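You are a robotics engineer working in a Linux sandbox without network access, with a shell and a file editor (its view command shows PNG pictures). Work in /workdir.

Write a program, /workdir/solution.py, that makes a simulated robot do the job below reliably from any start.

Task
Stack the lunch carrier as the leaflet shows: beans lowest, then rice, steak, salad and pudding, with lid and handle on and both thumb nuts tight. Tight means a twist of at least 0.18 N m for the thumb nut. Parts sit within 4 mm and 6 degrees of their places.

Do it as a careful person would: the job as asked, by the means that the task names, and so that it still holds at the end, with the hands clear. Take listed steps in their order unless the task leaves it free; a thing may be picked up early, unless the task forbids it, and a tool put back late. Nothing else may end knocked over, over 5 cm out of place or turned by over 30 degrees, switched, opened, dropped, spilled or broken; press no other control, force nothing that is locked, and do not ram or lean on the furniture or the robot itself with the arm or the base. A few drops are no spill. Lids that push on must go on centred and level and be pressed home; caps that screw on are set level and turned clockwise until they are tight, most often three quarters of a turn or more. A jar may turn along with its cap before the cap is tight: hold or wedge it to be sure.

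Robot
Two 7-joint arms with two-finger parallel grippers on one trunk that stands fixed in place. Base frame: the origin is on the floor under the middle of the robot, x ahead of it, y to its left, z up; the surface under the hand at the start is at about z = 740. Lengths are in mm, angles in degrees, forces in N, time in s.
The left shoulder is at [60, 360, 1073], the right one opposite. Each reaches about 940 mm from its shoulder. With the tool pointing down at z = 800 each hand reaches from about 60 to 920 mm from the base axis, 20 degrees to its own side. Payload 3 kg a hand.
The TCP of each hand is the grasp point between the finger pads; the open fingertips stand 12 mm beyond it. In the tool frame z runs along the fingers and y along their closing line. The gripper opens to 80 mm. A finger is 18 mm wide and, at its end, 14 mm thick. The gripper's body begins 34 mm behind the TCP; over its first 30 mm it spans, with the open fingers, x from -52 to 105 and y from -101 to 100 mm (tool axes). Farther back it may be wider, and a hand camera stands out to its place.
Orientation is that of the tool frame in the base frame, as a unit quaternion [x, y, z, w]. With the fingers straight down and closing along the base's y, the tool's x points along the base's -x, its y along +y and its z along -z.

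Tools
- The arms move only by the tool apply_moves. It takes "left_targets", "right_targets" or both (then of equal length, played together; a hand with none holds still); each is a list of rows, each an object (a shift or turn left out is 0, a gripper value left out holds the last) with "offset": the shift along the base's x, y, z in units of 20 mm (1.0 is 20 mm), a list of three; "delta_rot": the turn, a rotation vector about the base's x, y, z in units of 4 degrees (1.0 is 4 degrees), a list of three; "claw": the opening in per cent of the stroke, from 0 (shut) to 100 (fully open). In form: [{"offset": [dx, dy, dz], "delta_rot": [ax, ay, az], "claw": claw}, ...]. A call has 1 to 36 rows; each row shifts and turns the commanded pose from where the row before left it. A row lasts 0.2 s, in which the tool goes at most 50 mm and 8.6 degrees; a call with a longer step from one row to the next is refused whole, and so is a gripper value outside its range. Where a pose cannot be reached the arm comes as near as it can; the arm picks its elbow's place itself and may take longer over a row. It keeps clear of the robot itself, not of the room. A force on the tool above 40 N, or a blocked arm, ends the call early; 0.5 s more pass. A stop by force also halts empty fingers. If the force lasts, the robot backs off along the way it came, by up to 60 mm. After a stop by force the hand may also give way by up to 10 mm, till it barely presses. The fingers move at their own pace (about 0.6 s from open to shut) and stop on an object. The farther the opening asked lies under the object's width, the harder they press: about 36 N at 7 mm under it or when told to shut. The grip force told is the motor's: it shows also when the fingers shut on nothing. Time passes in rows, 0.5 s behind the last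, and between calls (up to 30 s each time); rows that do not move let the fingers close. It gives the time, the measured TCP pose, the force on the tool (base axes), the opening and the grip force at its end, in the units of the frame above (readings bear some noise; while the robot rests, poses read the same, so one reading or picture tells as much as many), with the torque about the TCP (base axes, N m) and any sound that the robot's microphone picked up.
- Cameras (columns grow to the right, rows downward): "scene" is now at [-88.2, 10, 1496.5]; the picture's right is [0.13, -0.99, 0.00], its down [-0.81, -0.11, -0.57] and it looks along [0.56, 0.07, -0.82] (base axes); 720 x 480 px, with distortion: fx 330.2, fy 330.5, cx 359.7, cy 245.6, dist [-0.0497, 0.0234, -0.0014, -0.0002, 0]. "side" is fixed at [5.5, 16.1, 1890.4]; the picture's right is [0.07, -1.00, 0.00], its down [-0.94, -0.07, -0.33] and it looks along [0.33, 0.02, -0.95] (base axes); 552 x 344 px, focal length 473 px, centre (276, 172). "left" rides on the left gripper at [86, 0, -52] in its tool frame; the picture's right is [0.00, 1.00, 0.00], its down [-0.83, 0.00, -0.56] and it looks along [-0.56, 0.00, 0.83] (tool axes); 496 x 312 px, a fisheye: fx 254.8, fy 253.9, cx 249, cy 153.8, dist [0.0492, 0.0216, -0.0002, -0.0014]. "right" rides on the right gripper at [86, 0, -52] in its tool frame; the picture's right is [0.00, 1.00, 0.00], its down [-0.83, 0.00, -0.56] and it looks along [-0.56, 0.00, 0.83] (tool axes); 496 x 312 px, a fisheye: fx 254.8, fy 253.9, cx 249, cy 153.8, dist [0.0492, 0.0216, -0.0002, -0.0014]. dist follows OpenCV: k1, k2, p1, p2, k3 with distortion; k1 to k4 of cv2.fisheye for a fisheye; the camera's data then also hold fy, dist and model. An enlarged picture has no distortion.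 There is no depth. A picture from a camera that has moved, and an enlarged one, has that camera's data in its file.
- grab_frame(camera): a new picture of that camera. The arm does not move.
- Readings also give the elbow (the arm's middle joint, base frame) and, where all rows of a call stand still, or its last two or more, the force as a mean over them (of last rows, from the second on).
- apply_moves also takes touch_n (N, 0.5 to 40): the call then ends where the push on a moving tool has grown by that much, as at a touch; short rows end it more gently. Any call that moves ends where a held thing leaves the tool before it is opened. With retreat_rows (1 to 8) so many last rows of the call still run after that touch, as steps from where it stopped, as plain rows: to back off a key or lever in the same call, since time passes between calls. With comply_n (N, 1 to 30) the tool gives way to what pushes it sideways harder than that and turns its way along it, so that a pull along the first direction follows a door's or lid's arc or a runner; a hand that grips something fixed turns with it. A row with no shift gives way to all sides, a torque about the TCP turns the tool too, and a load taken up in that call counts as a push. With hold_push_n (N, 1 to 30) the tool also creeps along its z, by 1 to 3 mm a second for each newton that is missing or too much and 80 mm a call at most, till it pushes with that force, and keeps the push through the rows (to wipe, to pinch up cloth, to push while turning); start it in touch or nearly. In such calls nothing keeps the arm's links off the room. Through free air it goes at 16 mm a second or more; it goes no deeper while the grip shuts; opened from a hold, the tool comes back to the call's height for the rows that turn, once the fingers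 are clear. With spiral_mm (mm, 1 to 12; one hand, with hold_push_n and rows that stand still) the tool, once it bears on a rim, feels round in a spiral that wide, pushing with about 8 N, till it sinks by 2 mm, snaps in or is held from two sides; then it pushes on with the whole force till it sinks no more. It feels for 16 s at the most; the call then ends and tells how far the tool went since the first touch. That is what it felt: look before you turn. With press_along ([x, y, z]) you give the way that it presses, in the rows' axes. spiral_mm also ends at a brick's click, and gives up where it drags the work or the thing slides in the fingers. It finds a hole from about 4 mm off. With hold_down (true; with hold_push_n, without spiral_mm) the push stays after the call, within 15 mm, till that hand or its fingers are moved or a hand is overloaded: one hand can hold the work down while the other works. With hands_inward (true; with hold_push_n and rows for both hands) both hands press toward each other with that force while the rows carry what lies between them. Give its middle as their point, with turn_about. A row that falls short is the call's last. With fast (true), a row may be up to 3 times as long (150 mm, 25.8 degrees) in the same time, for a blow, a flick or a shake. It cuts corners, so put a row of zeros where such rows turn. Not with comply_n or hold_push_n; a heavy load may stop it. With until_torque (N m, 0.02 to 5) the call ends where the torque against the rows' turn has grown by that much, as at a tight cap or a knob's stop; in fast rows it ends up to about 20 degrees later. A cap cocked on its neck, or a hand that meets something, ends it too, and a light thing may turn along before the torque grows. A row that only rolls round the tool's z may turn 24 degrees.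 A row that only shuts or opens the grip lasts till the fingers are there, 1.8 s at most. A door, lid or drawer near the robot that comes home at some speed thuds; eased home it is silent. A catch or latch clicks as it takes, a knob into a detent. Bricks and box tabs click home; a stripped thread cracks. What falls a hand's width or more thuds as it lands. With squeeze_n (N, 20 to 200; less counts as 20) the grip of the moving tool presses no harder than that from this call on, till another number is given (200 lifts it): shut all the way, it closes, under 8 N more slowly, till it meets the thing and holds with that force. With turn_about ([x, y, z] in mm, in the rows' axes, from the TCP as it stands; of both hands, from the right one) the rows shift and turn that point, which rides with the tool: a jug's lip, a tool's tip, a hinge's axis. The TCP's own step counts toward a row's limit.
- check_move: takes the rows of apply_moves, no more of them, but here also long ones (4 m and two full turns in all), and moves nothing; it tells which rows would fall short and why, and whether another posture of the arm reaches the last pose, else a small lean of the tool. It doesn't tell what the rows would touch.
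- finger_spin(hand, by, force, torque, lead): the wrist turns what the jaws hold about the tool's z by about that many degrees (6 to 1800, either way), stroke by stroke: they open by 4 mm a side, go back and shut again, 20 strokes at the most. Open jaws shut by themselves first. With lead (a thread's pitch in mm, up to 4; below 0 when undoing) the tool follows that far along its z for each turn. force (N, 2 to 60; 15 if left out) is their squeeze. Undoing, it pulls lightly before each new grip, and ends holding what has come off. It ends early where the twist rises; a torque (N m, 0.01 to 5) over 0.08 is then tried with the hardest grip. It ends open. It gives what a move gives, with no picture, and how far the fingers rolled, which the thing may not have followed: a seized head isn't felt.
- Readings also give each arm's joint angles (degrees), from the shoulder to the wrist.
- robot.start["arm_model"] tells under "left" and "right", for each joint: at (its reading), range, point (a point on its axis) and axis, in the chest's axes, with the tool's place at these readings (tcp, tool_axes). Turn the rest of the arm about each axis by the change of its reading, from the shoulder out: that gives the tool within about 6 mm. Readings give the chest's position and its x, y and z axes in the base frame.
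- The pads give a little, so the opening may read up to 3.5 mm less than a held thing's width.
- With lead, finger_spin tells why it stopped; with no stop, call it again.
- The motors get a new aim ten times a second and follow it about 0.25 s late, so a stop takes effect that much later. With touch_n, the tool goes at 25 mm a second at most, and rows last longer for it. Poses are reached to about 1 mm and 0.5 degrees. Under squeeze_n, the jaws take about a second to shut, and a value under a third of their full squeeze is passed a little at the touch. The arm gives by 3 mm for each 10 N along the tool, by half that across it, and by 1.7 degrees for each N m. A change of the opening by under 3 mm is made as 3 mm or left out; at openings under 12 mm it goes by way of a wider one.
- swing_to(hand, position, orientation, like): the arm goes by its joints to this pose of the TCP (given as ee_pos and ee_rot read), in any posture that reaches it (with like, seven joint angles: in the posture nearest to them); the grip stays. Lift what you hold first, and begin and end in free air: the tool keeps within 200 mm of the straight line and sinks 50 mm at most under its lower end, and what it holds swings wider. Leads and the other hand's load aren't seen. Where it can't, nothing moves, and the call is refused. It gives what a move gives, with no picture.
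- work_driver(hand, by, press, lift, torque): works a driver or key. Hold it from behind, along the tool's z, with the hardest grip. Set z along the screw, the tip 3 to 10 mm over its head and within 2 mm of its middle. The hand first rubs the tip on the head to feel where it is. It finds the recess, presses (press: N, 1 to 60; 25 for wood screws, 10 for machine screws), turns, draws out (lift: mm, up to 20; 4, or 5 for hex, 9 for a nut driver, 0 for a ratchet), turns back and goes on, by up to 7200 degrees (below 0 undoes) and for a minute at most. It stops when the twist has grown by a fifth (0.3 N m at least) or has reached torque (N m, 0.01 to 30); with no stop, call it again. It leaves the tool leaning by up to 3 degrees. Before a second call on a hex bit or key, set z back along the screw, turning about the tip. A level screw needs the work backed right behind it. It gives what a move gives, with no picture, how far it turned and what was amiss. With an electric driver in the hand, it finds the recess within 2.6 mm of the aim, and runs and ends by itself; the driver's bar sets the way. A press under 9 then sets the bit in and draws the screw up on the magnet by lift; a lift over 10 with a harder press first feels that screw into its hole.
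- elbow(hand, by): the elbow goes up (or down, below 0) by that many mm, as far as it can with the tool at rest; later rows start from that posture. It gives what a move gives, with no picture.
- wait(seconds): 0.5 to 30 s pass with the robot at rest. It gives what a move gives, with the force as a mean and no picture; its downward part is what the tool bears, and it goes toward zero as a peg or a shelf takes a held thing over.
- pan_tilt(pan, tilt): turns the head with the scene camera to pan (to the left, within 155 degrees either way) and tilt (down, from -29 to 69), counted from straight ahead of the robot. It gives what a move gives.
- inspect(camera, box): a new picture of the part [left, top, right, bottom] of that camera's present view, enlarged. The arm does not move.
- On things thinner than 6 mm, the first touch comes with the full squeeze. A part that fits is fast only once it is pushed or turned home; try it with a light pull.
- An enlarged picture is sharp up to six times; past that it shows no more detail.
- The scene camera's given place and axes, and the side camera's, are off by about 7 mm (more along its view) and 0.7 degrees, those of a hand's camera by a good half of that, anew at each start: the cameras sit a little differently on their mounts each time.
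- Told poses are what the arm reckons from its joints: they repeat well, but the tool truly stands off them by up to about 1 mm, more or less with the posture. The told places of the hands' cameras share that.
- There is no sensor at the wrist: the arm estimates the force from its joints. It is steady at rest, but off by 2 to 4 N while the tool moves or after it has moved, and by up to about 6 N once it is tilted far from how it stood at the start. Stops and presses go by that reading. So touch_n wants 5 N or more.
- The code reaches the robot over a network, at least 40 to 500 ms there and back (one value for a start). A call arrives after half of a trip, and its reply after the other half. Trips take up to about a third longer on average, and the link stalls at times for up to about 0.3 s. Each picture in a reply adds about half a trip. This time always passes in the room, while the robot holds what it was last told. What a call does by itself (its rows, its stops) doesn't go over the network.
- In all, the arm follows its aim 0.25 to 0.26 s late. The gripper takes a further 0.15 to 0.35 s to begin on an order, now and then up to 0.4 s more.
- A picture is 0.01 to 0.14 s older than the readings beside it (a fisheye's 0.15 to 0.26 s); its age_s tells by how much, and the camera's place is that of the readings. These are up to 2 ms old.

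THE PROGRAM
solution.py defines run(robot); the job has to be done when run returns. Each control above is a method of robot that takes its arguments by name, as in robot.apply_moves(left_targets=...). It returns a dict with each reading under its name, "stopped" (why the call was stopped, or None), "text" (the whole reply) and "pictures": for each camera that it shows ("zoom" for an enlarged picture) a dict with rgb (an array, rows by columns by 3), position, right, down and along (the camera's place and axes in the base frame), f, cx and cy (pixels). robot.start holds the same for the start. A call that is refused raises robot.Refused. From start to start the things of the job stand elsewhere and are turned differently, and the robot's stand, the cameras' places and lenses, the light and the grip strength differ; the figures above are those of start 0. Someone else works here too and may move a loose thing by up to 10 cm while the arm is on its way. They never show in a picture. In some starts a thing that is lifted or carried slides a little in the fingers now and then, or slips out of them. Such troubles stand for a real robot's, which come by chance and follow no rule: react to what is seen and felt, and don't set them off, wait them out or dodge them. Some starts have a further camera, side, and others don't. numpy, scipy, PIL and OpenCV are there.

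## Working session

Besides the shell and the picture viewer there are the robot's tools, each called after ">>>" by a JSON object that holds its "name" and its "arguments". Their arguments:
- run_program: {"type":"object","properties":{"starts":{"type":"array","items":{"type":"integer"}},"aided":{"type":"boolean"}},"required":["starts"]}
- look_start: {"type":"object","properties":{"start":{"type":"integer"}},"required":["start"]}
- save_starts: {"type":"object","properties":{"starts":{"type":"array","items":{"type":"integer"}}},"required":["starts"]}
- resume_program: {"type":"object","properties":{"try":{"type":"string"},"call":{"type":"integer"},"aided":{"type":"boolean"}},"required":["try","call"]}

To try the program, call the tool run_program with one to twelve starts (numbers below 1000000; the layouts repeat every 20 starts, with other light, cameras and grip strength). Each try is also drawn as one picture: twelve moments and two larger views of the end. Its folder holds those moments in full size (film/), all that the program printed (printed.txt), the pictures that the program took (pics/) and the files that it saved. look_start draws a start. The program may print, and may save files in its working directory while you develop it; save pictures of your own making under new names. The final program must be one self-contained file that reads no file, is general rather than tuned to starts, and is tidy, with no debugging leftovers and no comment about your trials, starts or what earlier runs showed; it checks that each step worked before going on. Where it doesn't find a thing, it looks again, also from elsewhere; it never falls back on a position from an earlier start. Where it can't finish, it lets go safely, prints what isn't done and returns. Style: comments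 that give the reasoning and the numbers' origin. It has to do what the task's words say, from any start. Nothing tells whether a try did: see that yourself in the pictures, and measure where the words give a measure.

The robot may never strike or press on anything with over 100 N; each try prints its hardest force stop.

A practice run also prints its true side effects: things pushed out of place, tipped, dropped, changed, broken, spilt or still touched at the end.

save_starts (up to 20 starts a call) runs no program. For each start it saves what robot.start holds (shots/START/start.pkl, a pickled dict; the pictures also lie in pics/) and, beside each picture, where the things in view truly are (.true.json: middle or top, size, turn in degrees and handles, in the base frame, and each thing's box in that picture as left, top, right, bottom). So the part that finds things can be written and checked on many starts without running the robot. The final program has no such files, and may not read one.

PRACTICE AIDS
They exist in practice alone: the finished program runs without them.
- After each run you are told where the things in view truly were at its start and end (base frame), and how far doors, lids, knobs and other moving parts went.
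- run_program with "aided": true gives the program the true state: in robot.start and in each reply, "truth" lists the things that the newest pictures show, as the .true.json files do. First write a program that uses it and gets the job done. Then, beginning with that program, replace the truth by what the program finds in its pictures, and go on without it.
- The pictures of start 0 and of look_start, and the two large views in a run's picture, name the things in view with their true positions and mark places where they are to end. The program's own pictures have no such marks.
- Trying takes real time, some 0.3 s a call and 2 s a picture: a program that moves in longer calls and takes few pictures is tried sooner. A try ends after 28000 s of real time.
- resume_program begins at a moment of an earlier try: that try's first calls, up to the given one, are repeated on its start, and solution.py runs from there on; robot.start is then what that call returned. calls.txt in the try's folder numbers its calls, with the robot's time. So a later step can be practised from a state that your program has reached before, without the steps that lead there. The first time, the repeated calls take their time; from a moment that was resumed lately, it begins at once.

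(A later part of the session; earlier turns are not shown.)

```bash
cd /workdir && cat src/d_arm.py; cat dev/cal.py
```

```text
# --------------------------------------------------------------------------------------------
# The arms
# --------------------------------------------------------------------------------------------

TABLE = 740.0    # about; the hands' cameras measure it
# Link lengths, read off arm_model: upper arm, the elbow's jog off both axes, forearm, the
# wrist's offset from the tool's axis, and from there to the TCP.
UPPER, JOG, FORE, WRIST, HAND = 316.0, 82.5, 384.0, 88.0, 207.0
# From shoulder to wrist: 5 degrees short of the elbow's stop, and 10 mm short of full stretch.
SPAN = (242.0, 710.0)
# The usual told place of a hand's camera in the tool's frame.
LENS = rigid((86.4, 0, -51.9), (0, -34.2, 0)) @ rigid(turn=(0, 0, 90))
# Balls (x, y, z, radius) in the tool's frame that cover the gripper, its camera and the wrist.
HAND_BALLS = np.array(
    [(0, y, -66, 32) for y in range(-72, 73, 24)] + [(0, y, -48, 14) for y in (-88, 88)]
    + [(88, y, -59, 18) for y in (-6, 6)] + [(55, 0, -72, 22), (-38, 0, -58, 19), (-38, 0, -72, 19)]
    + [(0, 0, z, 47) for z in range(-130, -271, -35)], float)
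# Balls (back from the wrist, toward the robot's middle, radius) that cover the forearm.
FOREARM_BALLS = np.array([(0, 0, 55), (0, 70, 60), (70, 75, 48), (140, 55, 50), (200, 10, 60),
                          (260, 0, 62), (320, 0, 62)], float)


class Setback(Exception):
    """A step went wrong, in a way that a new look and a new try may mend."""


class Slip(Setback):
    """The held part has left the fingers."""


class Lost(Setback):
    """A thing is nowhere to be seen."""


class Link:
    """The robot's controls, with its newest readings."""

    def __init__(self, robot):
        self.robot, self.readings = robot, dict(robot.start)

    def call(self, control, **arguments):
        try:
            reply = getattr(self.robot, control)(**arguments)
        except self.robot.Refused as refusal:
            raise Setback(f"{control} was refused: {refusal}") from refusal
        self.readings.update(reply)
        return reply

    def zoom(self, camera, box):
        return self.call("inspect", camera=camera, box=[int(b) for b in box])["pictures"]["zoom"]


def gap(points, obstacles):
    """How far points lie outside the nearest of the obstacles; 0 inside.

    An obstacle is a shape with its pose, or with one pose for each row of the points.
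    """
    least = np.full(np.shape(points)[:-1], np.inf)
    for shape, pose in obstacles:
        local = (apply if pose.ndim == 2 else placed)(inverse(pose), points)
        for low, high, is_round in shape.bulk:
            outside = np.maximum(np.maximum(low - local, local - high), 0)
            if is_round:
                radial = np.linalg.norm(local[..., :2] - (low + high)[:2] / 2, axis=-1)
                outside[..., 0], outside[..., 1] = np.maximum(radial - high[1], 0), 0
            least = np.minimum(least, np.linalg.norm(outside, axis=-1))
    return least


def tightness(margin, ample):
    """0 where a margin is ample, rising to 1 as it runs out, and inf beyond."""
    return np.where(margin < 0, np.inf, np.clip(1 - margin / ample, 0, 1) ** 2)


def hand_height(poses):
    """The height of the gripper's lowest point, fingers apart."""
    return (placed(poses, HAND_BALLS[:, :3])[..., 2] - HAND_BALLS[:, 3]).min(-1)


def fingertips_height(pose, opening):
    return apply(pose, list(itertools.product((9, -9), (opening / 2 + 14, -opening / 2 - 14), [12])))[:, 2].min()


class Arm:
    """One arm, always kept in the upright plane through its shoulder and its hand.

    Left to itself the elbow drifts, as the hand turns, into postures that sweep the forearm
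    over the table. So the arm travels by swings to known postures, and rows serve only for
    upright lines and short shifts, which keep the posture.
    """

    def __init__(self, link, name):
        self.link, self.name = link, name
        self.side = 1 if name == "left" else -1
        model = link.readings["arm_model"][name]
        self.shoulder = np.add(link.readings["chest position"], model["point"][0])
        self.ranges = np.array(model["range"])
        self.fisheye = link.robot.start["pictures"][name]
        # The told place may lie some millimetres on along the view; the height over the TCP shows it.
        onward = (inverse(self.told) @ camera_pose(self.fisheye) - LENS)[2, 3] / LENS[2, 2]
        self.lens = LENS @ rigid((0, 0, onward))
        self.mount = np.eye(4)    # the camera's true pose, in the frame of its told one
        self.trim = np.eye(4)     # the tool's pose by the last picture, in that of its told one
        self.held = None          # the pose of the held part in the tool's frame
        self.load = None          # the (thing, grip) that it holds, or held last
        self.wall = np.inf        # the x that it has to stay short of

    def read(self, what):
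        return self.link.readings[f"{self.name}_{what}"]

    @property
    def told(self):
        return rigid(self.read("ee_pos"), Rotation.from_quat(self.read("ee_rot")).as_rotvec(degrees=True))

    @property
    def pose(self):
        return self.told @ self.trim

    # ---- Postures ----

    def posture(self, poses):
        """For tool poses: the joint angles, the wrist's place and the forearm's direction."""
        flange = poses[..., :3, 3] - HAND * poses[..., :3, 2] - self.shoulder
        out = unit(flange * (1, 1, 0))
        pitch = np.arctan2(dot(poses[..., :3, 2], out), -poses[..., 2, 2])
        ahead = dot(flange, out) - WRIST * np.cos(pitch)
        above = flange[..., 2] - WRIST * np.sin(pitch)
        span, upper, fore = np.hypot(ahead, above), math.hypot(UPPER, JOG), math.hypot(FORE, JOG)

        def corner(side, opposite):
            return np.arccos(np.clip((side ** 2 + span ** 2 - opposite ** 2) / (2 * side * span), -1, 1))

        rise = np.arctan2(above, ahead)
        upper_rise = rise + corner(upper, fore) + math.atan2(JOG, UPPER)
        fore_rise = rise - corner(fore, upper) - math.atan2(JOG, FORE)
        heading = np.arctan2(out[..., 1], out[..., 0])
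        onward = np.cos(pitch)[..., None] * out + np.sin(pitch)[..., None] * UP
        roll = self.side * np.arctan2(dot(poses[..., :3, 0], np.cross(UP, out)), dot(poses[..., :3, 0], onward)) - np.pi
        joints = np.degrees(np.stack(
            [-self.side * heading, np.pi / 2 - upper_rise, 0 * span, upper_rise - fore_rise,
             0 * span, fore_rise + np.pi / 2 - pitch, roll], -1))
        middle = self.ranges.mean(1)
        wrist = self.shoulder + ahead[..., None] * out + above[..., None] * UP
        forearm = np.cos(fore_rise)[..., None] * out + np.sin(fore_rise)[..., None] * UP
        return middle + wrap(joints - middle), wrist, forearm

    def within_reach(self, pose):
        """The pose, moved toward or away from the shoulder as far as the arm's span demands."""
        off = self.posture(pose)[1] - self.shoulder
        ahead = math.hypot(*off[:2])
        least, most = (math.sqrt(max(s ** 2 - off[2] ** 2, 0)) for s in (SPAN[0] + 3, SPAN[1] - 3))
        # With the wrist under 170 mm ahead of the shoulder, the hand would meet the upper arm.
        return shifted(pose, (np.clip(ahead, max(least, 170), most) - ahead) * unit(off * (1, 1, 0)))

    def strain(self, poses, obstacles, opening=None, berth=0.0):
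        """What speaks against each tool pose: 0 if nothing, up to 1 for each tight spot, or inf.

        The arm has to stay berth mm from the obstacles; the fingers too, if their opening is given.
        """
        joints, wrist, forearm = self.posture(poses)
        span = np.linalg.norm(wrist - self.shoulder, axis=-1)
        slack = np.minimum(joints - self.ranges[:, 0], self.ranges[:, 1] - joints).min(-1)
        balls = HAND_BALLS if opening is None else np.vstack([HAND_BALLS] + [
            [(0, y * (opening / 2 + 7), 2, 9), (0, y * (opening / 2 + 12), -20, 13)] for y in (1, -1)])
        inward = -self.side * unit(np.cross(UP, (wrist - self.shoulder)))
        centres = np.concatenate([placed(poses, balls[:, :3]), wrist[:, None]
                                  - FOREARM_BALLS[:, :1] * forearm[:, None]
                                  + FOREARM_BALLS[:, 1:2] * inward[:, None]], 1)
        # The hand may lean out of the arm's plane by 30 degrees. The elbow makes up for that
        # in a way of its own, which moves the forearm by up to 75 mm.
        sideways = np.abs(dot(poses[:, :3, 2], inward))
        room = gap(centres, obstacles) - np.append(balls[:, 3], FOREARM_BALLS[:, 2])
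        room[:, len(balls):] = np.minimum(
            room[:, len(balls):], centres[:, len(balls):, 2] - TABLE - FOREARM_BALLS[:, 2]) - 150 * sideways[:, None]
        # The robot itself keeps a hand about 160 mm from the other arm's shoulder.
        across = np.linalg.norm(centres[:, :len(balls), :2] - self.shoulder[:2] * (1, -1), axis=-1) - balls[:, 3]
        # On its way to a pose the hand may roll, with its camera 105 mm off its axis.
        ahead = np.maximum(centres[..., 0].max(1) + 40, poses[:, 0, 3] + 105)
        return (tightness(room.min(1) - berth, 30) + tightness(self.wall - ahead, 30)
                + tightness(slack - 3, 20) + tightness(span - SPAN[0], 40) + tightness(SPAN[1] - span, 50)
                + tightness(across.min(1) - 175, 100) + tightness(0.55 - sideways, 0.4))

    # ---- Moves ----

    def command(self, control, may_stop=False, **arguments):
        stopped = self.link.call(control, **arguments)["stopped"]
        if self.held is not None and (self.read("grip_width") < 2 or "left the tool" in (stopped or "")):
            thing = self.load[0]
            thing.pose, self.held = self.pose @ self.held, None
            raise Slip(f"the {thing.name} slipped out of the fingers")
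        if stopped and not may_stop:
            raise Setback(f"the {self.name} arm was stopped: {stopped}")
        return bool(stopped)

    def rows(self, rows, may_stop=False, **options):
        """Play rows, in calls of 36 at the most. Returns whether they were stopped."""
        return any(self.command("apply_moves", may_stop, **{f"{self.name}_targets": rows[k:k + 36]}, **options)
                   for k in range(0, len(rows), 36))

    def glide(self, target, step=30.0, touch=None, bend=False):
        """Go straight to a pose, step mm a row; with bend, keep within reach on the way.

        With touch (N) the move ends where it meets something, and returns whether it did.
        """
        start = self.pose
        shift, turn = step_between(start, target)
        count = math.ceil(max(np.linalg.norm(shift) / step, np.linalg.norm(turn) / 6, 1))
        way = [rigid(start[:3, 3] + t * shift, t * turn) @ shifted(start, -start[:3, 3])
               for t in np.arange(1, count + 1) / count]
        way = [start] + [self.within_reach(pose) if bend else pose for pose in way]
        steps = [step_between(a, b) for a, b in zip(way, way[1:])]
        # The last row stands still, so that a fisheye's late picture shows the hand at rest.
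        rows = [dict(offset=(s / 20).tolist(), delta_rot=(t / 4).tolist()) for s, t in steps] + [{}]
        return self.rows(rows, True, touch_n=touch) if touch else self.rows(rows)

    def rise(self, z):
        if self.pose[2, 3] < z - 5:
            self.glide(raised(self.pose, z), bend=True)

    def arc(self, start, end, fineness=1):
        """The poses along a swing: heading, reach, height, roll and lean change evenly.

        A swing sags as the elbow opens or the hand leans; between these poses, 150 mm and
        25 degrees apart at the most, that is under 10 mm.
        """
        def polar(pose):
            out, joints = pose[:3, 3] - self.shoulder, self.posture(pose)[0]
            yaw = self.side * (joints[6] - joints[0]) + 180
            lean = step_between(np.eye(4), inverse(pointing_down(*pose[:3, 3], yaw)) @ pose)[1]
            return np.array([math.degrees(math.atan2(out[1], out[0])), math.hypot(*out[:2]), pose[2, 3], yaw, *lean])

        stops = [polar(start), polar(end)]
        # Rolling at a strong lean would tilt the hand out of the arm's plane: it travels upright.
        if np.linalg.norm(stops[1][4:] - stops[0][4:]) > 25:
            stops[1:1] = [stop * (1, 1, 1, 1, 0, 0, 0) for stop in stops if np.linalg.norm(stop[4:]) > 12]
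        way = stops[:1]
        for a, b in zip(stops, stops[1:]):
            legs = math.ceil(max(abs(b[1] - a[1]) / 150, np.linalg.norm(b[4:] - a[4:]) / 25, 1))
            way += list(np.linspace(a, b, fineness * legs + 1)[1:])
        return np.array([pointing_down(*apply(upright(*self.shoulder[:2], z, heading), (reach, 0, 0)), yaw)
                         @ rigid(turn=lean) for heading, reach, z, yaw, *lean in way])

    def swing(self, target):
        """Swing to a pose, in free air."""
        for pose in self.arc(self.pose, self.within_reach(target))[1:]:
            pose = self.within_reach(pose)
            self.command("swing_to", hand=self.name, position=pose[:3, 3].tolist(),
                         orientation=Rotation.from_matrix(pose[:3, :3]).as_quat().tolist(),
                         like=self.posture(pose)[0].tolist())

    def around(self, heading, reach, z, roll=180):
        """A pose at a reach from the shoulder, heading degrees out to this arm's own side."""
        place = apply(upright(*self.shoulder[:2], z, self.side * heading), (reach, 0, 0))
        return pointing_down(*place, self.side * (heading + roll))

    def claw(self, opening):
        """Set the fingers' opening, in mm of their 80 mm stroke."""
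        self.rows([{"claw": opening / 0.8}])

    def roll(self, angle, step):
        """Rows that turn the tool about its own z, by step degrees a row at the most."""
        count = math.ceil(abs(angle) / step)
        return [{"delta_rot": (self.told[:3, 2] * angle / count / 4).tolist()}] * count

    # ---- Pictures ----

    def view(self, box):
        picture = self.link.zoom(self.name, box)
        # The camera's told pose follows the tool more truly than the told TCP does.
        tool = camera_pose(picture) @ inverse(self.lens)
        self.trim = inverse(self.told) @ tool
        return View(picture, self.mount, tool, self.read("grip_width"))

    def pixels(self, points):
        """Where points lie in the fisheye's own picture."""
        seen = apply(inverse(self.pose @ self.lens @ self.mount), points)
        angle = np.minimum(np.arctan2(np.hypot(*seen[:, :2].T), seen[:, 2]), 1.3)
        lens = self.fisheye
        radius = angle * np.polyval([*lens["dist"][::-1], 1], angle ** 2)
        return unit(seen[:, :2]) * radius[:, None] * (lens["f"], lens["fy"]) + (lens["cx"], lens["cy"])

    def look(self, points, margin):
        """An enlarged picture of the points, with a margin (mm) round them."""
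        pixels = self.pixels(np.vstack([points + margin * k * axis for axis in np.eye(3)[:2] for k in (1, -1)]))
        size = np.array(self.fisheye["rgb"].shape[1::-1])
        low, high = np.clip([pixels.min(0), pixels.max(0)], 0, size)
        # Boxes under 110 px are enlarged over 4.5 times, which only blurs the edges.
        half = np.maximum(high - low, 110) / 2
        middle = np.clip((low + high) / 2, half, size - half)
        return self.view([*(middle - half), *(middle + half)])

    def outline(self, shape, pose):
        """The points of a shape's edges, in the base frame."""
        eye = apply(inverse(pose) @ self.pose, self.lens[:3, 3])
        return apply(pose, np.vstack([edge.points for edge in shape.edges(eye)]))
"""offline calibration from recorded views"""
from rv import *
import json
cv2.setNumThreads(1)
def trace(what,arm,**k): OUT.update(k)
OUT={}; import rv; rv.trace=trace
class A:
    side=1
    def __init__(s,views): s.v=list(views); s.mount=np.eye(4); s.pose=np.eye(4)
    def claw(s,o): pass
    def read(s,w): return s.v[0].opening if s.v else 80
    def posture(s,p): return [np.zeros(7)]
    def glide(s,p): pass
    def within_reach(s,p): return p
    def outline(s,*a): return np.zeros((1,3))
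    def look(s,*a): return s.v.pop(0)
def cal(r,pose,table):
    V=[unpack(d) for d in r['views']]
    for v in V: v.pose=v.told
    s=Scene.__new__(Scene); s.table=table; s.stack=Thing('frame',Stack()); s.stack.pose=pose; s.travel=lambda *a:None
    a=A(V)
    try: s.calibrate(a)
    except Setback as e: print(e)
    return s,a,V
if __name__=='__main__':
    run=sys.argv[1]; pose=upright(*[float(x) for x in sys.argv[2:4]],740,float(sys.argv[4])); table=740.; ims=[]
    for r in recs(run):
        if r['what']!='calibrated': continue
        s,a,V=cal(r,pose,table); pose,table=s.stack.pose,s.table
        print(OUT['x'].round(2),np.round(OUT['shares'],2),pose[:3,3].round(1),round(yaw_of(pose),1))
        for v in V: ims.append(draw(v,[Probes(s.stack.shape,v,pose).search(.6)],crop=False))
    sheet(ims,'/workdir/pics/m.png',3,520)
```

```bash
cd /workdir && export OMP_NUM_THREADS=1; (SRC=src timeout 280 python3 dev/replay.py 029_start50 > /tmp/r50.txt 2>&1 &); SRC=src timeout 280 python3 dev/replay.py 029_start53 > /tmp/r53.txt 2>&1; sleep 5; cut -c1-260 runs/029_start50r/trace.txt | head -30; echo; cut -c1-260 runs/029_start53r/trace.txt | head -40
```

```text
12 t0/53 surveyed  unknown [] 
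26 t0/56 calibrated r x [-1.32, 0.04, -10.31, -0.25, 0.06, 0.05, -0.12, -0.73, -1.65, -0.02] shares [0.95, 0.96, 0.93, 0.99, 0.96, 0.99]
41 t0/59 calibrated l x [1.12, 1.06, -4.35, -0.14, -0.13, -0.26, 0.74, 0.21, 0.67, 1.43] shares [0.99, 0.95, 0.92, 1.0, 0.98, 0.99]
41 t0/59 checkpoint  
41 t0/62 plan l bean pan strain 0.81 lean 10 
46 t0/63 stack l frame share 0.90 hole 0.79 ear 0.00  at [496.37, -36.88, 738.25] yaw 177.97 tilt 0.06
50 t0/63 rod l frame share 0.85 hole 0.88 ear 0.00  off [-0.1, 0.31, 0.16] at [496.27, -36.57, 739.16] yaw 177.97 tilt 0.0
MISMATCH at call 51 inspect but ['inspect', 'apply_moves', 'inspect', 'apply_moves', 'swing_to', 'apply_moves', 'apply_moves']

12 t0/55 surveyed  unknown [] 
26 t0/57 calibrated r x [-4.64, -2.11, -13.65, -0.24, -0.35, 0.19, 0.98, 0.07, -2.1, -0.11] shares [0.96, 0.96, 0.94, 0.98, 0.99, 0.98]
41 t0/60 calibrated l x [2.32, 2.7, 3.46, -0.01, 0.18, 0.17, 0.47, -0.54, 1.0, -1.38] shares [0.98, 0.93, 0.91, 0.99, 0.99, 0.99]
41 t0/60 checkpoint  
41 t0/63 plan l bean pan strain 0.04 lean 0 
46 t0/64 stack l frame share 0.92 hole 0.90 ear 0.00  at [470.52, -24.13, 738.19] yaw 36.28 tilt 0.07
50 t0/64 rod l frame share 0.79 hole 0.85 ear 0.00  off [0.22, -0.53, 0.51] at [470.75, -24.66, 739.42] yaw 36.28 tilt 0.0
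51 t0/64 rod l frame share 0.93 hole 1.00 ear 0.00  off [-0.42, -0.26, -0.27] at [470.1, -24.39, 738.63] yaw 36.28 tilt 0.0
51 t0/64 rods l  at [470.42, -24.52, 739.02] yaw 36.03
56 t0/64 located l bean pan share 0.88 hole 1.00 ear 1.00  at [544.44, 362.52, 739.56] yaw 148.7 tilt 0.11
58 t0/64 located l bean pan share 0.81 hole 1.00 ear 1.00  at [544.3, 362.36, 739.02] yaw 148.68 tilt 0.17
62 t0/66 held l bean pan share 0.71 hole 0.96 ear 0.88  slid [-0.57, -0.61, -0.23, 0.34, -0.13, -0.48] at [543.55, 361.68, 800.81] yaw 149.25 tilt 0.5
67 t0/69 frame l frame share 0.95 hole 1.00 ear 0.00  n 190.0 at [470.51, -24.54, 737.58] yaw 35.98 tilt 0.13
69 t0/71 held l bean pan share 0.71 hole 0.69 ear 0.79  slid [-3.97, 0.23, 5.0, 0.8, -0.05, -4.23] at [470.53, -23.8, 959.22] yaw 40.4 tilt 0.89
69 t0/71 aligned l miss 4.53
71 t0/71 held l bean pan share 0.72 hole 0.74 ear 0.87  slid [-0.02, -0.05, -0.05, 0.04, 0.03, -0.07] at [470.14, -24.89, 958.71] yaw 36.08 tilt 0.07
71 t0/71 aligned l miss 0.41
73 t0/72 held l bean pan share 0.72 hole 0.54 ear 0.85  slid [0.05, -0.19, -0.22, 0.1, -0.0, 0.09] at [470.11, -23.93, 944.67] yaw 36.0 tilt 0.13
73 t0/72 entered l off [[-0.23, 0.53, -8.41], [-0.27, 0.59, -8.3]] shift [0.0, 0.0]
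76 t0/74 held l bean pan share 0.71 hole 0.72 ear 0.77  slid [-0.06, 0.06, 0.09, 0.1, -0.12, -0.17] at [469.87, -24.22, 746.95] yaw 35.71 tilt 0.08
76 t0/74 lowered l F [0, 0, 0] T 0 w 4.3 g 0 z 791.5 yaw 31 off 0.42
79 t0/74 seated l bean pan share 0.82 hole 0.88 ear 0.92  shift [-0.23, 0.45, 0.3] at [470.19, -24.07, 746.33] yaw 35.69 tilt 0.27
79 t0/74 checkpoint  
79 t0/74 plan l rice pan strain 0.56 lean 0 
84 t0/74 stack l frame share 0.68 hole 0.76 ear 0.65  at [470.81, -23.96, 738.22] yaw 36.3 tilt 0.22
88 t0/75 rod l frame share 0.96 hole 0.98 ear 0.00  off [-0.05, -1.05, 0.44] at [470.76, -25.01, 739.34] yaw 36.3 tilt 0.0
89 t0/75 rod l frame share 0.94 hole 1.00 ear 0.00  off [-0.53, -0.43, -0.0] at [470.28, -24.39, 738.9] yaw 36.3 tilt 0.0
89 t0/75 rods l  at [470.52, -24.7, 739.12] yaw 35.98
95 t0/75 located l rice pan share 0.97 hole 0.90 ear 0.90  at [688.08, -180.15, 739.29] yaw 75.33 tilt 0.03
97 t0/75 located l rice pan share 0.98 hole 1.00 ear 1.00  at [688.17, -180.43, 739.28] yaw 75.32 tilt 0.03
101 t0/75 held l rice pan share 0.73 hole 0.96 ear 0.87  slid [-0.65, -0.72, -0.52, 0.28, 0.41, -0.54] at [687.35, -179.85, 800.89] yaw 75.94 tilt 0.47
107 t0/78 frame l frame share 0.81 hole 0.93 ear 0.98  n 405.0 at [470.25, -23.28, 739.43] yaw 35.65 tilt 0.19
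109 t0/78 held l rice pan share 0.72 hole 0.83 ear 0.72  slid [-0.05, 0.15, 0.13, 0.17, 0.03, -0.07] at [469.81, -24.87, 965.12] yaw 35.78 tilt 0.13
109 t0/78 aligned l miss 0.93
112 t0/78 held l rice pan share 0.72 hole 0.66 ear 0.83  slid [-0.02, 0.0, 0.04, -0.03, 0.02, -0.02] at [470.8, -23.87, 944.38] yaw 36.29 tilt 0.18
112 t0/78 entered l off [[0.15, 1.14, -8.93], [0.6, 0.53, -8.56]] shift [0.0, 0.0]
114 t0/78 held l rice pan share 0.79 hole 0.93 ear 0.83  slid [0.14, -0.14, -0.32, 0.01, -0.27, 0.11] at [470.59, -24.23, 784.65] yaw 35.72 tilt 0.06
114 t0/78 lowered l F [0, 0, 0] T 0 w 4.3 g 0 z 824.0 yaw 35 off 0.03
117 t0/79 seated l rice pan share 0.93 hole 0.83 ear 1.00  shift [0.25, 0.54, -0.06] at [470.77, -24.16, 784.06] yaw 35.57 tilt 0.12
117 t0/79 checkpoint  
```

```bash
cd /workdir && cat src/b_shapes.py; cat dev/trace.py; ls runs | tail -50; ls shots
```

```text
# --------------------------------------------------------------------------------------------
# The carrier's parts, as measured in enlarged pictures. Each has its origin in the middle of
# its underside, z up and its holes along x.
# --------------------------------------------------------------------------------------------

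ROD = 70.0       # from the carrier's middle to each rod, and so to each hole
TIP = 244.0      # height of the rods' tips

# sense: +1 if the tone rises toward the right of the edge's run, -1 if it falls, 0 if either.
Edge = collections.namedtuple("Edge", "name points sense")
Solid = collections.namedtuple("Solid", "low high is_round")
# The tool's pose in the part's frame, the part's width there, and the opening to come with.
Grip = collections.namedtuple("Grip", "pose width opening")
WIDE = (0, 10, -10, 20, -20, 30, -30)    # leans for grips that need not thread the part


def ring(x, z, radius, start=0, end=360, count=40):
    angles = np.radians(np.linspace(start, end, count, endpoint=False))
    return np.stack([x + radius * np.cos(angles), radius * np.sin(angles), z + 0 * angles], 1)


def arc(name, *args, **keywords):
    return Edge(name, ring(*args, **keywords), 0)


def line(name, start, end, count):
    return Edge(name, np.linspace(start, end, count), 0)


def bearing(eye, x=0.0):
    return math.degrees(math.atan2(eye[1], eye[0] - x))


def elevation(eye):
    return math.degrees(math.atan2(eye[2], math.hypot(*eye[:2])))


def flanks(name, x, radius, low, high, eye, count):
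    """The two outlines of an upright cylinder, as the eye sees it."""
    half = math.degrees(math.acos(min(1.0, radius / max(math.hypot(eye[0] - x, eye[1]), 1e-6))))
    feet = ring(x, low, radius, bearing(eye, x) - half, bearing(eye, x) + 3 * half, 2)
    return [line(name, foot, foot + (high - low) * UP, count) for foot in feet]


def ears(z, hole, sweep):
    """The two holes and, over sweep degrees, the outlines of the ears round them."""
    return [edge for x, out in ((ROD, 0), (-ROD, 180)) for edge in (
        arc("hole", x, z, hole, count=24),
        arc("ear", x, z, 11, out - sweep / 2, out + sweep / 2, count=36))]


def drum(x, radius, low, high):
    return Solid(np.array([x - radius, -radius, low]), np.array([x + radius, radius, high]), True)


def block(low, high):
    return Solid(np.array(low, float), np.array(high, float), False)


def pinch(seat, width, opening, leans=(0, 10, -10)):
    """Grips at the pose seat: the fingers come down its z and close along its y, either way round.

    They also lean about the closing line; 10 degrees move the wrist by 36 mm, for things at the
    ends of the arms' reach. A fingertip's corner then goes no deeper than the upright tip.
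    """
    return [Grip(seat @ pointing_down(0, 0, 12 * math.cos(a) + 9 * abs(math.sin(a)) - 12, yaw)
                 @ rigid(turn=(0, lean, 0)), width, opening)
            for yaw in (0, 180) for lean, a in zip(leans, np.radians(leans))]


def all_round(grips, angles):
    """The grips, turned about the part's z by each of the angles."""
    return [grip._replace(pose=upright(0, 0, 0, a) @ grip.pose) for a in angles for grip in grips]


def rings(*circles):
    return np.vstack([ring(x, z, radius, count=16 if radius > 12 else 8) for x, z, radius in circles])


def bosses(*heights):
    return [(x, z, 11) for x in (ROD, -ROD) for z in heights]


class Shape:
    solids = []             # lie just inside the part: what it hides from view
    bulk = []               # lie just outside it: what the arm keeps clear of
    hull = None             # points on its outside: what it rests on and bumps with
    grips = []              # the grips by which it is threaded onto the rods
    holds = []              # the grips by which it is moved on the table, however it lies
    core = 55.0             # nothing else can lie within this distance of its middle
    yaws = range(0, 180, 4)         # the turns in which it looks different
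    rough_yaws, step = [0], 6.0     # the turns and the grid that do to notice it on the table
    holes = [(ROD, 0, 0), (-ROD, 0, 0)]    # where the rods enter it
    behind_hand = True      # whether the camera's own hand can hide it
    rests = [(0, 0, 0)]     # the turns from upright in which it can lie on the bare table
    leanings = []           # further turns, for when it has fallen against something

    def edges(self, eye):
        """The outlines that it shows to an eye at this place in its own frame."""
        raise NotImplementedError

    def patches(self, eye):
        """(points, tint) for surfaces of a telling colour; TopView explains the tints."""
        return []

    def middle(self, pose):
        return apply(pose, (self.hull.min(0) + self.hull.max(0)) / 2)

    def lying(self, turn):
        """Its pose at a turn from upright, resting on the origin with its middle over it."""
        pose = rigid(turn=turn)
        return shifted(pose, (*-self.middle(pose)[:2], -apply(pose, self.hull)[:, 2].min()))


class Pan(Shape):
    solids = [drum(0, 52.6, 0, 39)]
    bulk = [drum(0, 56, 0, 42), block((-81, -11, 0), (81, 11, 34))]
    # A pan is wider than the jaws, so it is pinched by its wall, midway between the ears.
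    # The fingertips then stay 3 mm above the food.
    grips = all_round(pinch(rigid((0, 54, 40)), 4.3, 20), (0, 180))
    # Also elsewhere on the wall and, when it lies on its side, across foot and rim.
    holds = (all_round(pinch(rigid((0, 54, 40)), 4.3, 20, WIDE), (0, 25, 50, 130, 155, 180, 205, 230, 310, 335))
             + all_round(pinch(rigid((0, 46, 21), (-90, 0, 0)), 42, 70, [0]), range(0, 360, 15)))
    hull = rings((0, 0, 51), (0, 42, 55), *bosses(30, 34))
    holes = [(ROD, 0, 30), (-ROD, 0, 30)]
    rests, leanings = [(0, 0, 0), (87, 0, 0)], [(tilt, 0, 0) for tilt in (6, 20, 34, 48)]

    def __init__(self, food, wall):
        self.food, self.wall = food, wall

    def edges(self, eye):
        # The rim is a dark wire, 1.2 mm in radius: it shows one edge to either side.
        wire = ring(0, 41.1, 54.0, count=120)
        side = 1.2 * unit(np.cross(np.cross(UP, wire), eye - wire))
        edges = [Edge("rim", wire + side, 1), Edge("rim", wire - side, -1)] + ears(34, 4.0, 240)
        if elevation(eye) < 20:
            edges += [arc("foot", 0, 4, 53, count=120), *flanks("wall", 0, 53, 6, 28, eye, 20)]
        return edges

    def patches(self, eye):
        food = np.vstack([ring(0, 26, r, count=r // 2) for r in (10, 24)])
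        wall = ring(0, 14, 53, bearing(eye) - 45, bearing(eye) + 45, 12)
        return [(food, self.food)] * (elevation(eye) > 20) + [(wall, self.wall)] * (elevation(eye) < 73)


class Lid(Shape):
    solids = [drum(0, 14.5, 0, 21), drum(0, 55, 0, 8)] + [drum(x, 10.3, 0, 23) for x in (ROD, -ROD)]
    bulk = [drum(0, 56, 0, 12), block((-81, -16, 0), (81, 16, 24))]
    # By the knob, the fingertips 2.5 mm above the dome; both bosses are then in the camera's view.
    grips = pinch(rigid((0, 0, 26)), 30.8, 50)
    # By the knob any way round; upside down, by a boss.
    holds = (all_round(pinch(rigid((0, 0, 26)), 30.8, 50, WIDE), range(0, 180, 30))
             + all_round(pinch(rigid((ROD, 0, 6), (180, 0, 0)), 22, 44, WIDE), (0, 180)))
    hull = rings((0, 0, 50), (0, 9, 56), (0, 24, 15), *bosses(0, 24))
    rests, leanings = [(0, 0, 0), (180, 0, 0)], [(tilt, 0, 0) for tilt in (6, 20, 34, 48, 165)]

    def edges(self, eye):
        near = bearing(eye)
        if eye[2] < 0:
            return [arc("disc", 0, 8, 56, count=100)] + ears(0, 3.9, 360)
        return ([arc("disc", 0, 9, 56, count=100), arc("knob", 0, 22, 15.8, near + 100, near + 260)]
                + flanks("knob", 0, 15.8, 17, 22, eye, 6) + ears(24, 3.9, 360))

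    def patches(self, eye):
        return [(ring(0, 22, 8, count=12), (-0.06, -0.09, -0.85))] * (elevation(eye) > 0)


class Handle(Shape):
    solids = [block((-30, -5, 30), (30, 5, 41)), block((-64, -10.3, 0), (64, 10.3, 5))] + [
        block((x - 1.5, -7, 7), (x + 1.5, 7, 43)) for x in (29.5, -29.5)]
    bulk = [block((-81, -11, 0), (81, 11, 6)), block((-32, -9, 0), (32, 9, 44))]
    # Across its two posts: the camera then sees it broadside, with both holes.
    grips = pinch(upright(0, 0, 34, 90), 62, 80)
    # Also by the wood and, when it lies on its side, across the posts again.
    holds = (pinch(upright(0, 0, 34, 90), 62, 80, WIDE) + pinch(rigid((0, 0, 35.5)), 15, 36, WIDE)
             + all_round(pinch(rigid((0, 7, 34), (-90, 0, 0)) @ rigid(turn=(0, 0, 90)), 62, 80, WIDE), (0, 180)))
    hull = np.vstack([rings(*bosses(0, 6)), list(itertools.product((-31, 31), (-8, 8), (6, 43.5)))])
    core, rough_yaws, step = 11.0, range(0, 180, 10), 5.0
    rests = [(0, 0, 0), (95, 0, 0)]
    leanings = [(roll, pitch, 0) for roll, pitch in ((0, 8), (25, 0), (50, 0), (75, 0), (115, 0), (90, 10))]

    def edges(self, eye):
        # The wooden grip is a level cylinder, 7.7 mm in radius, with its axis 35.5 mm up.
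        toward = math.atan2(eye[2] - 35.5, eye[1])
        half = math.acos(7.7 / max(math.hypot(eye[2] - 35.5, eye[1]), 7.7))
        wood = [(7.7 * math.cos(a), 35.5 + 7.7 * math.sin(a)) for a in (toward + half, toward - half)]
        edges = ([line("wood", (-25, y, z), (25, y, z), 30) for y, z in wood]
                 + [line("plate", (-60, y, 5.8), (60, y, 5.8), 50) for y in (11, -11)]
                 + ears(5.8 * (eye[2] > 0), 3.9, 200))
        # From above the shiny posts show several edges side by side, which would mislead a fit.
        if elevation(eye) < 25:
            side = np.sign(eye[1])
            edges += [line("plate", (-60, 11 * side, 0), (60, 11 * side, 0), 50)] + [
                line("post", (x, 8 * side, 8), (x, 8 * side, 42), 20) for x in (-31, -28, 28, 31)]
        return edges

    def patches(self, eye):
        return [(np.linspace((-20, 0, 35.5), (20, 0, 35.5), 12), (0.33, 0.26, -0.15))]


class Nut(Shape):
    """A knurled disc on a narrow hub, which has to be at the bottom."""
    solids = [drum(0, 12.5, 5, 12), drum(0, 7.5, 0.5, 5)]
    bulk = [drum(0, 14, 0, 14)]
    core, yaws, step = 11.0, [0], 2.5
    grips = all_round(pinch(rigid((0, 0, 15)), 25.5, 42), range(0, 180, 30))
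    # Also upside down and on its side. There the fingers keep toward its top, so that its hub
    # stands out past their tips when they turn it over. Where no hand gets round it so, they
    # take it by its faces, merely to bring it elsewhere.
    holds = (all_round(pinch(rigid((0, 0, 15)), 25.5, 42, WIDE)
                       + pinch(rigid((0, 0, -1), (180, 0, 0)), 25.5, 42, WIDE), range(0, 180, 15))
             + all_round(pinch(rigid((4, 0, 12), (0, 90, 0)), 25.5, 42, WIDE)
                         + pinch(rigid((4, 0, 7), (0, 90, 0)) @ rigid(turn=(0, 0, 90)), 13, 34, WIDE), (90, 270)))
    hull = rings((0, 0, 13), (0, 14, 13))
    holes = [(0, 0, 0)]
    rests, leanings = [(0, 0, 0), (90, 0, 0), (180, 0, 0)], [(tilt, 0, 0) for tilt in (20, 45, 135, 160)]

    def edges(self, eye):
        # The knurl has 24 teeth, 0.3 mm either way of this radius; odd counts sample them evenly.
        near = bearing(eye)
        edges = [arc("hole", 0, 14, 3.25, count=30), *flanks("knurl", 0, 13.75, 5, 12, eye, 12),
                 arc("knurl", 0, 13 if eye[2] > 0 else 4.25, 13.5, near + 120, near + 240, 61),
                 *(arc("knurl", 0, z, 13.5, near - 45, near + 45, 47) for z in (13, 4.25))]
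        if elevation(eye) < 15:
            edges += [arc("hub", 0, 0, 8.3, count=90), arc("hub", 0, 3.3, 8.3, near - 60, near + 60, 30),
                      arc("hole", 0, 0, 4.0, near - 90, near + 90, 20)]
        return edges

    def patches(self, eye):
        return [(ring(0, 14 * (eye[2] > 0), 9, count=12) if abs(elevation(eye)) > 25
                 else ring(0, 9, 13, bearing(eye) - 40, bearing(eye) + 40, 12), (0.24, 1.22, -0.42))]


class Plate(Shape):
    """The foot of the frame."""
    solids = [drum(0, 59, 0, 6)]
    bulk = [drum(0, 60, 0, 7), block((-81, -11, 0), (81, 11, 7))]

    def edges(self, eye):
        return [arc("plate", 0, 7, 60, start, start + 156, 60) for start in (12, 192)]

    def patches(self, eye):
        return [(ring(0, 7, 35, count=12), (-0.08, 0.03, 0.15))]


class Tips(Shape):
    """The threaded ends of the rods, down to the height low."""

    def __init__(self, places=(ROD, -ROD), low=TIP - 23):
        self.places, self.low = places, low

    def edges(self, eye):
        return [edge for x in self.places for edge in
                [arc("tip", x, TIP, 2, count=24)] + flanks("rod", x, 3, self.low, TIP - 3, eye, 20)]


class Stack(Shape):
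    """The frame with what is on it so far; of that, only the top part is looked for."""
    # The empty frame is light enough to lift by one rod, with the jaws bearing its moment.
    holds = all_round(pinch(upright(ROD, 0, TIP - 8, 90), 6, 24), (0, 180))
    hull = rings((0, 0, 60), *bosses(0))
    rough_yaws = range(0, 180, 10)

    def __init__(self, layers=((Plate(), np.zeros(3)),)):
        """layers: (shape, place) of the foot and of each part on it."""
        self.layers = list(layers)
        # The lid hides the pans, as each pan hides those under it; handle and nuts hide little.
        cover = max(k for k, (shape, _) in enumerate(layers) if shape.core == Shape.core)
        self.shown = self.layers[cover:]
        self.solids = [Solid(s.low + place, s.high + place, s.is_round)
                       for shape, place in self.shown for s in shape.solids]
        self.bulk = [Solid(s.low + place * (1, 1, 0), s.high + place, s.is_round)
                     for shape, place in self.layers[:1] + self.shown for s in shape.bulk]
        self.height = max(s.high[2] for s in self.bulk if s.high[0] > ROD > s.low[0] + ROD)
        self.bulk += [drum(x, 3, 0, TIP) for x in (ROD, -ROD)]
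        self.rods = Tips(low=self.height + 3)

    def edges(self, eye):
        # The nuts are left out, since their height changes as they are turned.
        return self.rods.edges(eye) + [e._replace(points=e.points + place) for shape, place in self.shown
                                       if not isinstance(shape, Nut) for e in shape.edges(eye - place)]

    def patches(self, eye):
        shape, place = self.shown[0]
        return [(points + place, tint) for points, tint in shape.patches(eye - place)]


class Leaflet(Shape):
    """A white board, 420 by 300 mm, that faces the robot and leans back by 28 degrees."""
    bulk = [block((x, -210, 0), (193, 210, z)) for x, z in ((0, 70), (35, 135), (70, 200), (105, 265))]
    core, yaws, rough_yaws, step = 0.0, range(-30, 31), range(-28, 29, 4), 8.0

    def edges(self, eye):
        return [line("foot", (0, -205, 2), (0, 205, 2), 80)] + [
            line("side", (5, y, 10), (106, y, 200), 40) for y in (210, -210)]

    def patches(self, eye):
        return [(np.linspace((15, -190, 28), (15, 190, 28), 15), (-0.02, -0.09, 0.63))]


class Fingers(Shape):
    """In the tool's frame: each finger's end, and the seams between its dark pad and its body."""
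    behind_hand = False

    def __init__(self, opening):
        self.half = opening / 2

    def edges(self, eye):
        lines = [((9.3, 4, 9.9), (9.3, 12.5, 9.9), 0), ((9.3, 9, 9), (9.3, 9, -4), -1),
                 ((8, 7.2, -5.9), (-8, 7.2, -5.9), -1)]
        return [Edge("finger", (np.linspace(start, end, 14) + (0, self.half, 0)) * (1, side, 1), side * sense)
                for side in (1, -1) for start, end, sense in lines]


def hand_solids(opening):
    """In the tool's frame: the fingers and the gripper's body, which block the camera's view."""
    half = opening / 2
    return [block((-11, half, -40), (11, half + 26, 13)), block((-11, -half - 26, -40), (11, -half, 13)),
            block((-25, -100, -90), (22, 100, -35))]


# ---- development only ----
import pickle, time, traceback
T0=time.time(); LIMIT=[5400]; TRUTH={}; NPIC=[0]; CALLS=[0]; NOW=[0]; LOGF=[]
def log(*a):
    if not LOGF: LOGF.append(open('trace.txt','w'))
    print(*a,file=LOGF[0],flush=True)
_call=Link.call
def _c(self,control,**a):
    if time.time()-T0>LIMIT[0]: raise RuntimeError('real time limit')
    r=_call(self,control,**a); CALLS[0]+=1; NOW[0]=r.get('t',NOW[0])
    if r.get('truth'):
        TRUTH['now']=r['truth']
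    x=[l for l in r['text'].split('\n') if l.startswith('heard') or 'short' in l or 'leant' in l or 'reach' in l]
    if x or (r.get('stopped') and 'touch_n' not in a and 'until_torque' not in a): log('   !',CALLS[0],f't{NOW[0]:.1f}',control,(r.get('stopped') or '')[:70],[l[:150] for l in x])
    return r
Link.call=_c
_fit=Fit.__init__
def _f(self,shape,views,guess,sigma,reaches,screens=(),pivot=None):
    _fit(self,shape,views,guess,sigma,reaches,screens,pivot); self.args=(shape,views,guess,sigma,reaches,screens)
Fit.__init__=_f
def R(v,n=1): return np.round(np.asarray(v,float),n).tolist()
def pack(v): return dict(rgb=cv2.imencode('.png',v.rgb.astype(np.uint8))[1],told=v.told,pose=v.pose,tool=v.tool,opening=v.opening,f=v.f,centre=v.centre)
def keyof(name): return {'frame':'carrier frame','lid':'carrier lid','handle':'carrying handle'}.get(name,'thumb nut' if 'nut' in name else name)
def err(name,pose):
    T=[t for t in TRUTH.get('now',[]) if t['name']==keyof(name)]
    if not T or pose is None: return ''
    t=min(T,key=lambda t:np.linalg.norm(np.array(t['centre'])-pose[:3,3]))
    c=apply(pose,(0,0,t['size'][2]/2))
    return f"err {R(c-t['centre'])} {round(wrap(yaw_of(pose)-t['yaw'],180),1) if 'nut' not in name else ''} tilt {tilt_of(pose):.1f}/{t['tilt']}"
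def shape_rec(sh):
    if isinstance(sh,Stack): return ('Stack',[(shape_rec(a),b) for a,b in sh.layers])
    return (type(sh).__name__,{a:b for a,b in vars(sh).items() if a in('places','low','food','wall')})
def trace(what,arm,**k):
    head=f"{CALLS[0]} t{NOW[0]:.0f}/{time.time()-T0:.0f} {what} {arm.name[0] if arm else ''}"; rec=dict(what=what,call=CALLS[0])
    if 'fit' in k:
        f=k.pop('fit'); t=k.pop('thing'); sh,views,*rest=f.args
        rec.update(name=t.name,shape=shape_rec(sh),views=[pack(v) for v in views],guess=rest[0],pose=f.pose,truth=TRUTH.get('now'),share=f.share())
        head+=f" {t.name} share {f.share():.2f} hole {f.share('hole','tip'):.2f} ear {f.share('ear'):.2f} {err(t.name,f.pose) if what!='rod' else ''}"
    if what=='calibrated':
        rec.update(views=[pack(p.view) for p in k.pop('probes')[:3]],x=k['x'],truth=TRUTH.get('now'))
    if what=='examined':
        t=k.pop('part'); b=k.pop('best'); V=k.pop('views'); rec.update(name=t.name,shape=shape_rec(t.shape),views=[pack(v) for v in V],truth=TRUTH.get('now'),place=k['place'])
        head+=f" {t.name} views {len(V)}"
        if b: rec['pose']=b.pose; head+=f" share {b.share():.2f} ear {b.share('ear'):.2f} e {b.evidence():.0f} {err(t.name,b.pose)}"
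    if what=='held': rec['before']=k.pop('before')
    if what=='rods': head+=' '+err('frame',k.pop('pose'))
    if what=='plan':
        p=k.pop('plan'); head+=f" {k.pop('part').name} strain {p.strain:.2f}"+(f" lean {lean_of(p.grip.pose):.0f}" if p.arm else '')
    if what=='hold':
        t=k.pop('part'); g=k.pop('grip'); head+=f" {t.name}"+(f" lean {lean_of(t.pose@g.pose):.0f} width {g.width}" if g else '')
    if what.startswith('setback'):
        j=k.pop('job')
        if k.pop('slip') and TRUTH:
            a=j.scene.working; p=a.load[0]
            j.scene.link.call('wait',seconds=2); j.scene.link.call('grab_frame',camera='scene')
            head+=f" at {R(p.pose[:3,3],0)} stack {R(j.scene.stack.pose[:2,3],0)} LANDED "+str([(t['centre'],t['tilt'],t['yaw']) for t in TRUTH['now'] if t['name']==keyof(p.name)])
    if what=='checkpoint':
        j=k.pop('job'); pickle.dump(state_of(j),open(f'state{CALLS[0]}.pkl','wb'))
    if what=='surveyed':
        head+=' unknown '+str([t.name for t in k.pop('scene').things() if not t.known])
    if what in('stroke','twist','lowered','touch'): head+=f" F {arm.read('force')} T {arm.read('wrist_torque')[2]} w {arm.read('grip_width')} g {arm.read('grip_force')} z {arm.pose[2,3]:.1f} yaw {yaw_of(arm.pose):.0f}"
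    if what in('along','nut') and TRUTH:
        f=[t for t in TRUTH['now'] if t['name']=='carrier frame']; h=[t for t in TRUTH['now'] if t['name']=='carrying handle']
        if f and h: head+=f" | frame {f[0]['yaw']} tilt {f[0]['tilt']} handle {h[0]['tilt']} nuts {[(wrap(t['yaw']-f[0]['yaw']),t['foot_top_z'][0]) for t in TRUTH['now'] if t['name']=='thumb nut' and t['centre'][2]>900]}"
    log(head,' '.join(f'{a} {b if isinstance(b,str) else R(b,2)}' for a,b in k.items()))
    if 'views' in rec:
        NPIC[0]+=1; pickle.dump(rec,open(f'rec{NPIC[0]:03d}.pkl','wb'))
STATE=None
def state_of(job):
    j=job.scene; names={id(p.shape):p.name for p in ALLPARTS}
    return dict(call=CALLS[0],table=j.table,bias=j.bias,free=j.free_rods,working=j.working.name if j.working else None,ground=j.ground,
        unknown=[t.name for t in j.things() if not t.known],poses={t.name:t.pose for t in j.things()},layers=[(names[id(a)],b) for a,b in j.stack.shape.layers[1:]],
        nuts=[(n.name,n.plan.arm.name,tuple(n.plan.grip),n.plan.goal,n.pose,n.turns) for n in job.nuts],cleared=job.cleared,
        mounts=[a.mount for a in j.arms],readings={k:v for k,v in j.link.readings.items() if k not in('pictures','text','truth')},
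        fisheye={a.name:{k:(v if k!='rgb' else v.shape) for k,v in a.fisheye.items()} for a in j.arms})
ALLPARTS=[]
_parts=parts
def parts():
    P=_parts()
    if not ALLPARTS: ALLPARTS[:]=P
    return P
def restore(job):
    S=STATE; j=job.scene; by={t.name:t for t in j.things()}
    j.table,j.bias,j.free_rods=S['table'],S['bias'],S['free']
    j.working=next((a for a in j.arms if a.name==S['working']),None)
    for n,p in S['poses'].items(): by[n].pose=p; by[n].known=p is not None and n not in S.get('unknown',[])
    j.ground=S.get('ground',np.float32([(300,-500),(300,500),(750,500),(750,-500)]))
    j.stack.shape=Stack(j.stack.shape.layers+[(by[n].shape,b) for n,b in S['layers']])
    j.loose=[p for p in j.loose if p.name in S['poses']]
    for n,a,g,goal,pose,turns in S.get('nuts',[]):
        t=by[n]; t.plan,t.pose,t.turns=Plan(0,j.arms[a=='right'],Grip(*g),goal),pose,turns; job.nuts.append(t)
    for a in j.arms: a.wall=apply(j.leaflet.pose,(190,0,0))[0]
    job.cleared=S.get('cleared',True); job.prepared=True
    for a,m in zip(j.arms,S['mounts']): a.mount=m
    CALLS[0]=S['call']
class Resumed:
    def __init__(s,robot):
        s.r=robot; s.start=dict(STATE['readings']); s.start.update(robot.start)
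        s.start['pictures']={n:dict(f,rgb=np.zeros(f['rgb'],np.uint8)) for n,f in STATE['fisheye'].items()}
    def __getattr__(s,k): return getattr(s.r,k)
_run=run
import builtins
def print(*a,**k):
    if 'file' in k or not str(a[0]).startswith('Setback'): builtins.print(*a,**k)
def run(robot):
    if STATE: robot=Resumed(robot); Job.prepare=restore
    try: _run(robot)
    except Exception as e:
        log(traceback.format_exc()); builtins.print('CRASH',repr(e)[:150])
023_start21
023_start22
023_start23
023_start24
023_start5
023_start8
024_start0
024_start16
024_start19
024_start9
025_start17
026_start0
026_start16
026_start3
026_start9
027_start25
027_start26
027_start27
027_start28
027_start29
027_start30
027_start31
027_start32
028_start33
028_start34
028_start35
028_start36
028_start37
028_start38
028_start39
028_start40
028_start41
028_start42
028_start43
028_start44
029_start45
029_start46
029_start47
029_start48
029_start49
029_start50
029_start50r
029_start51
029_start51r
029_start52
029_start53
029_start53r
029_start54
029_start55
029_start56
0
1
10
11
12
13
14
15
16
17
18
19
2
3
33
34
35
36
37
38
39
4
40
41
42
43
44
45
46
47
48
49
5
50
51
52
53
54
55
6
7
8
9
```

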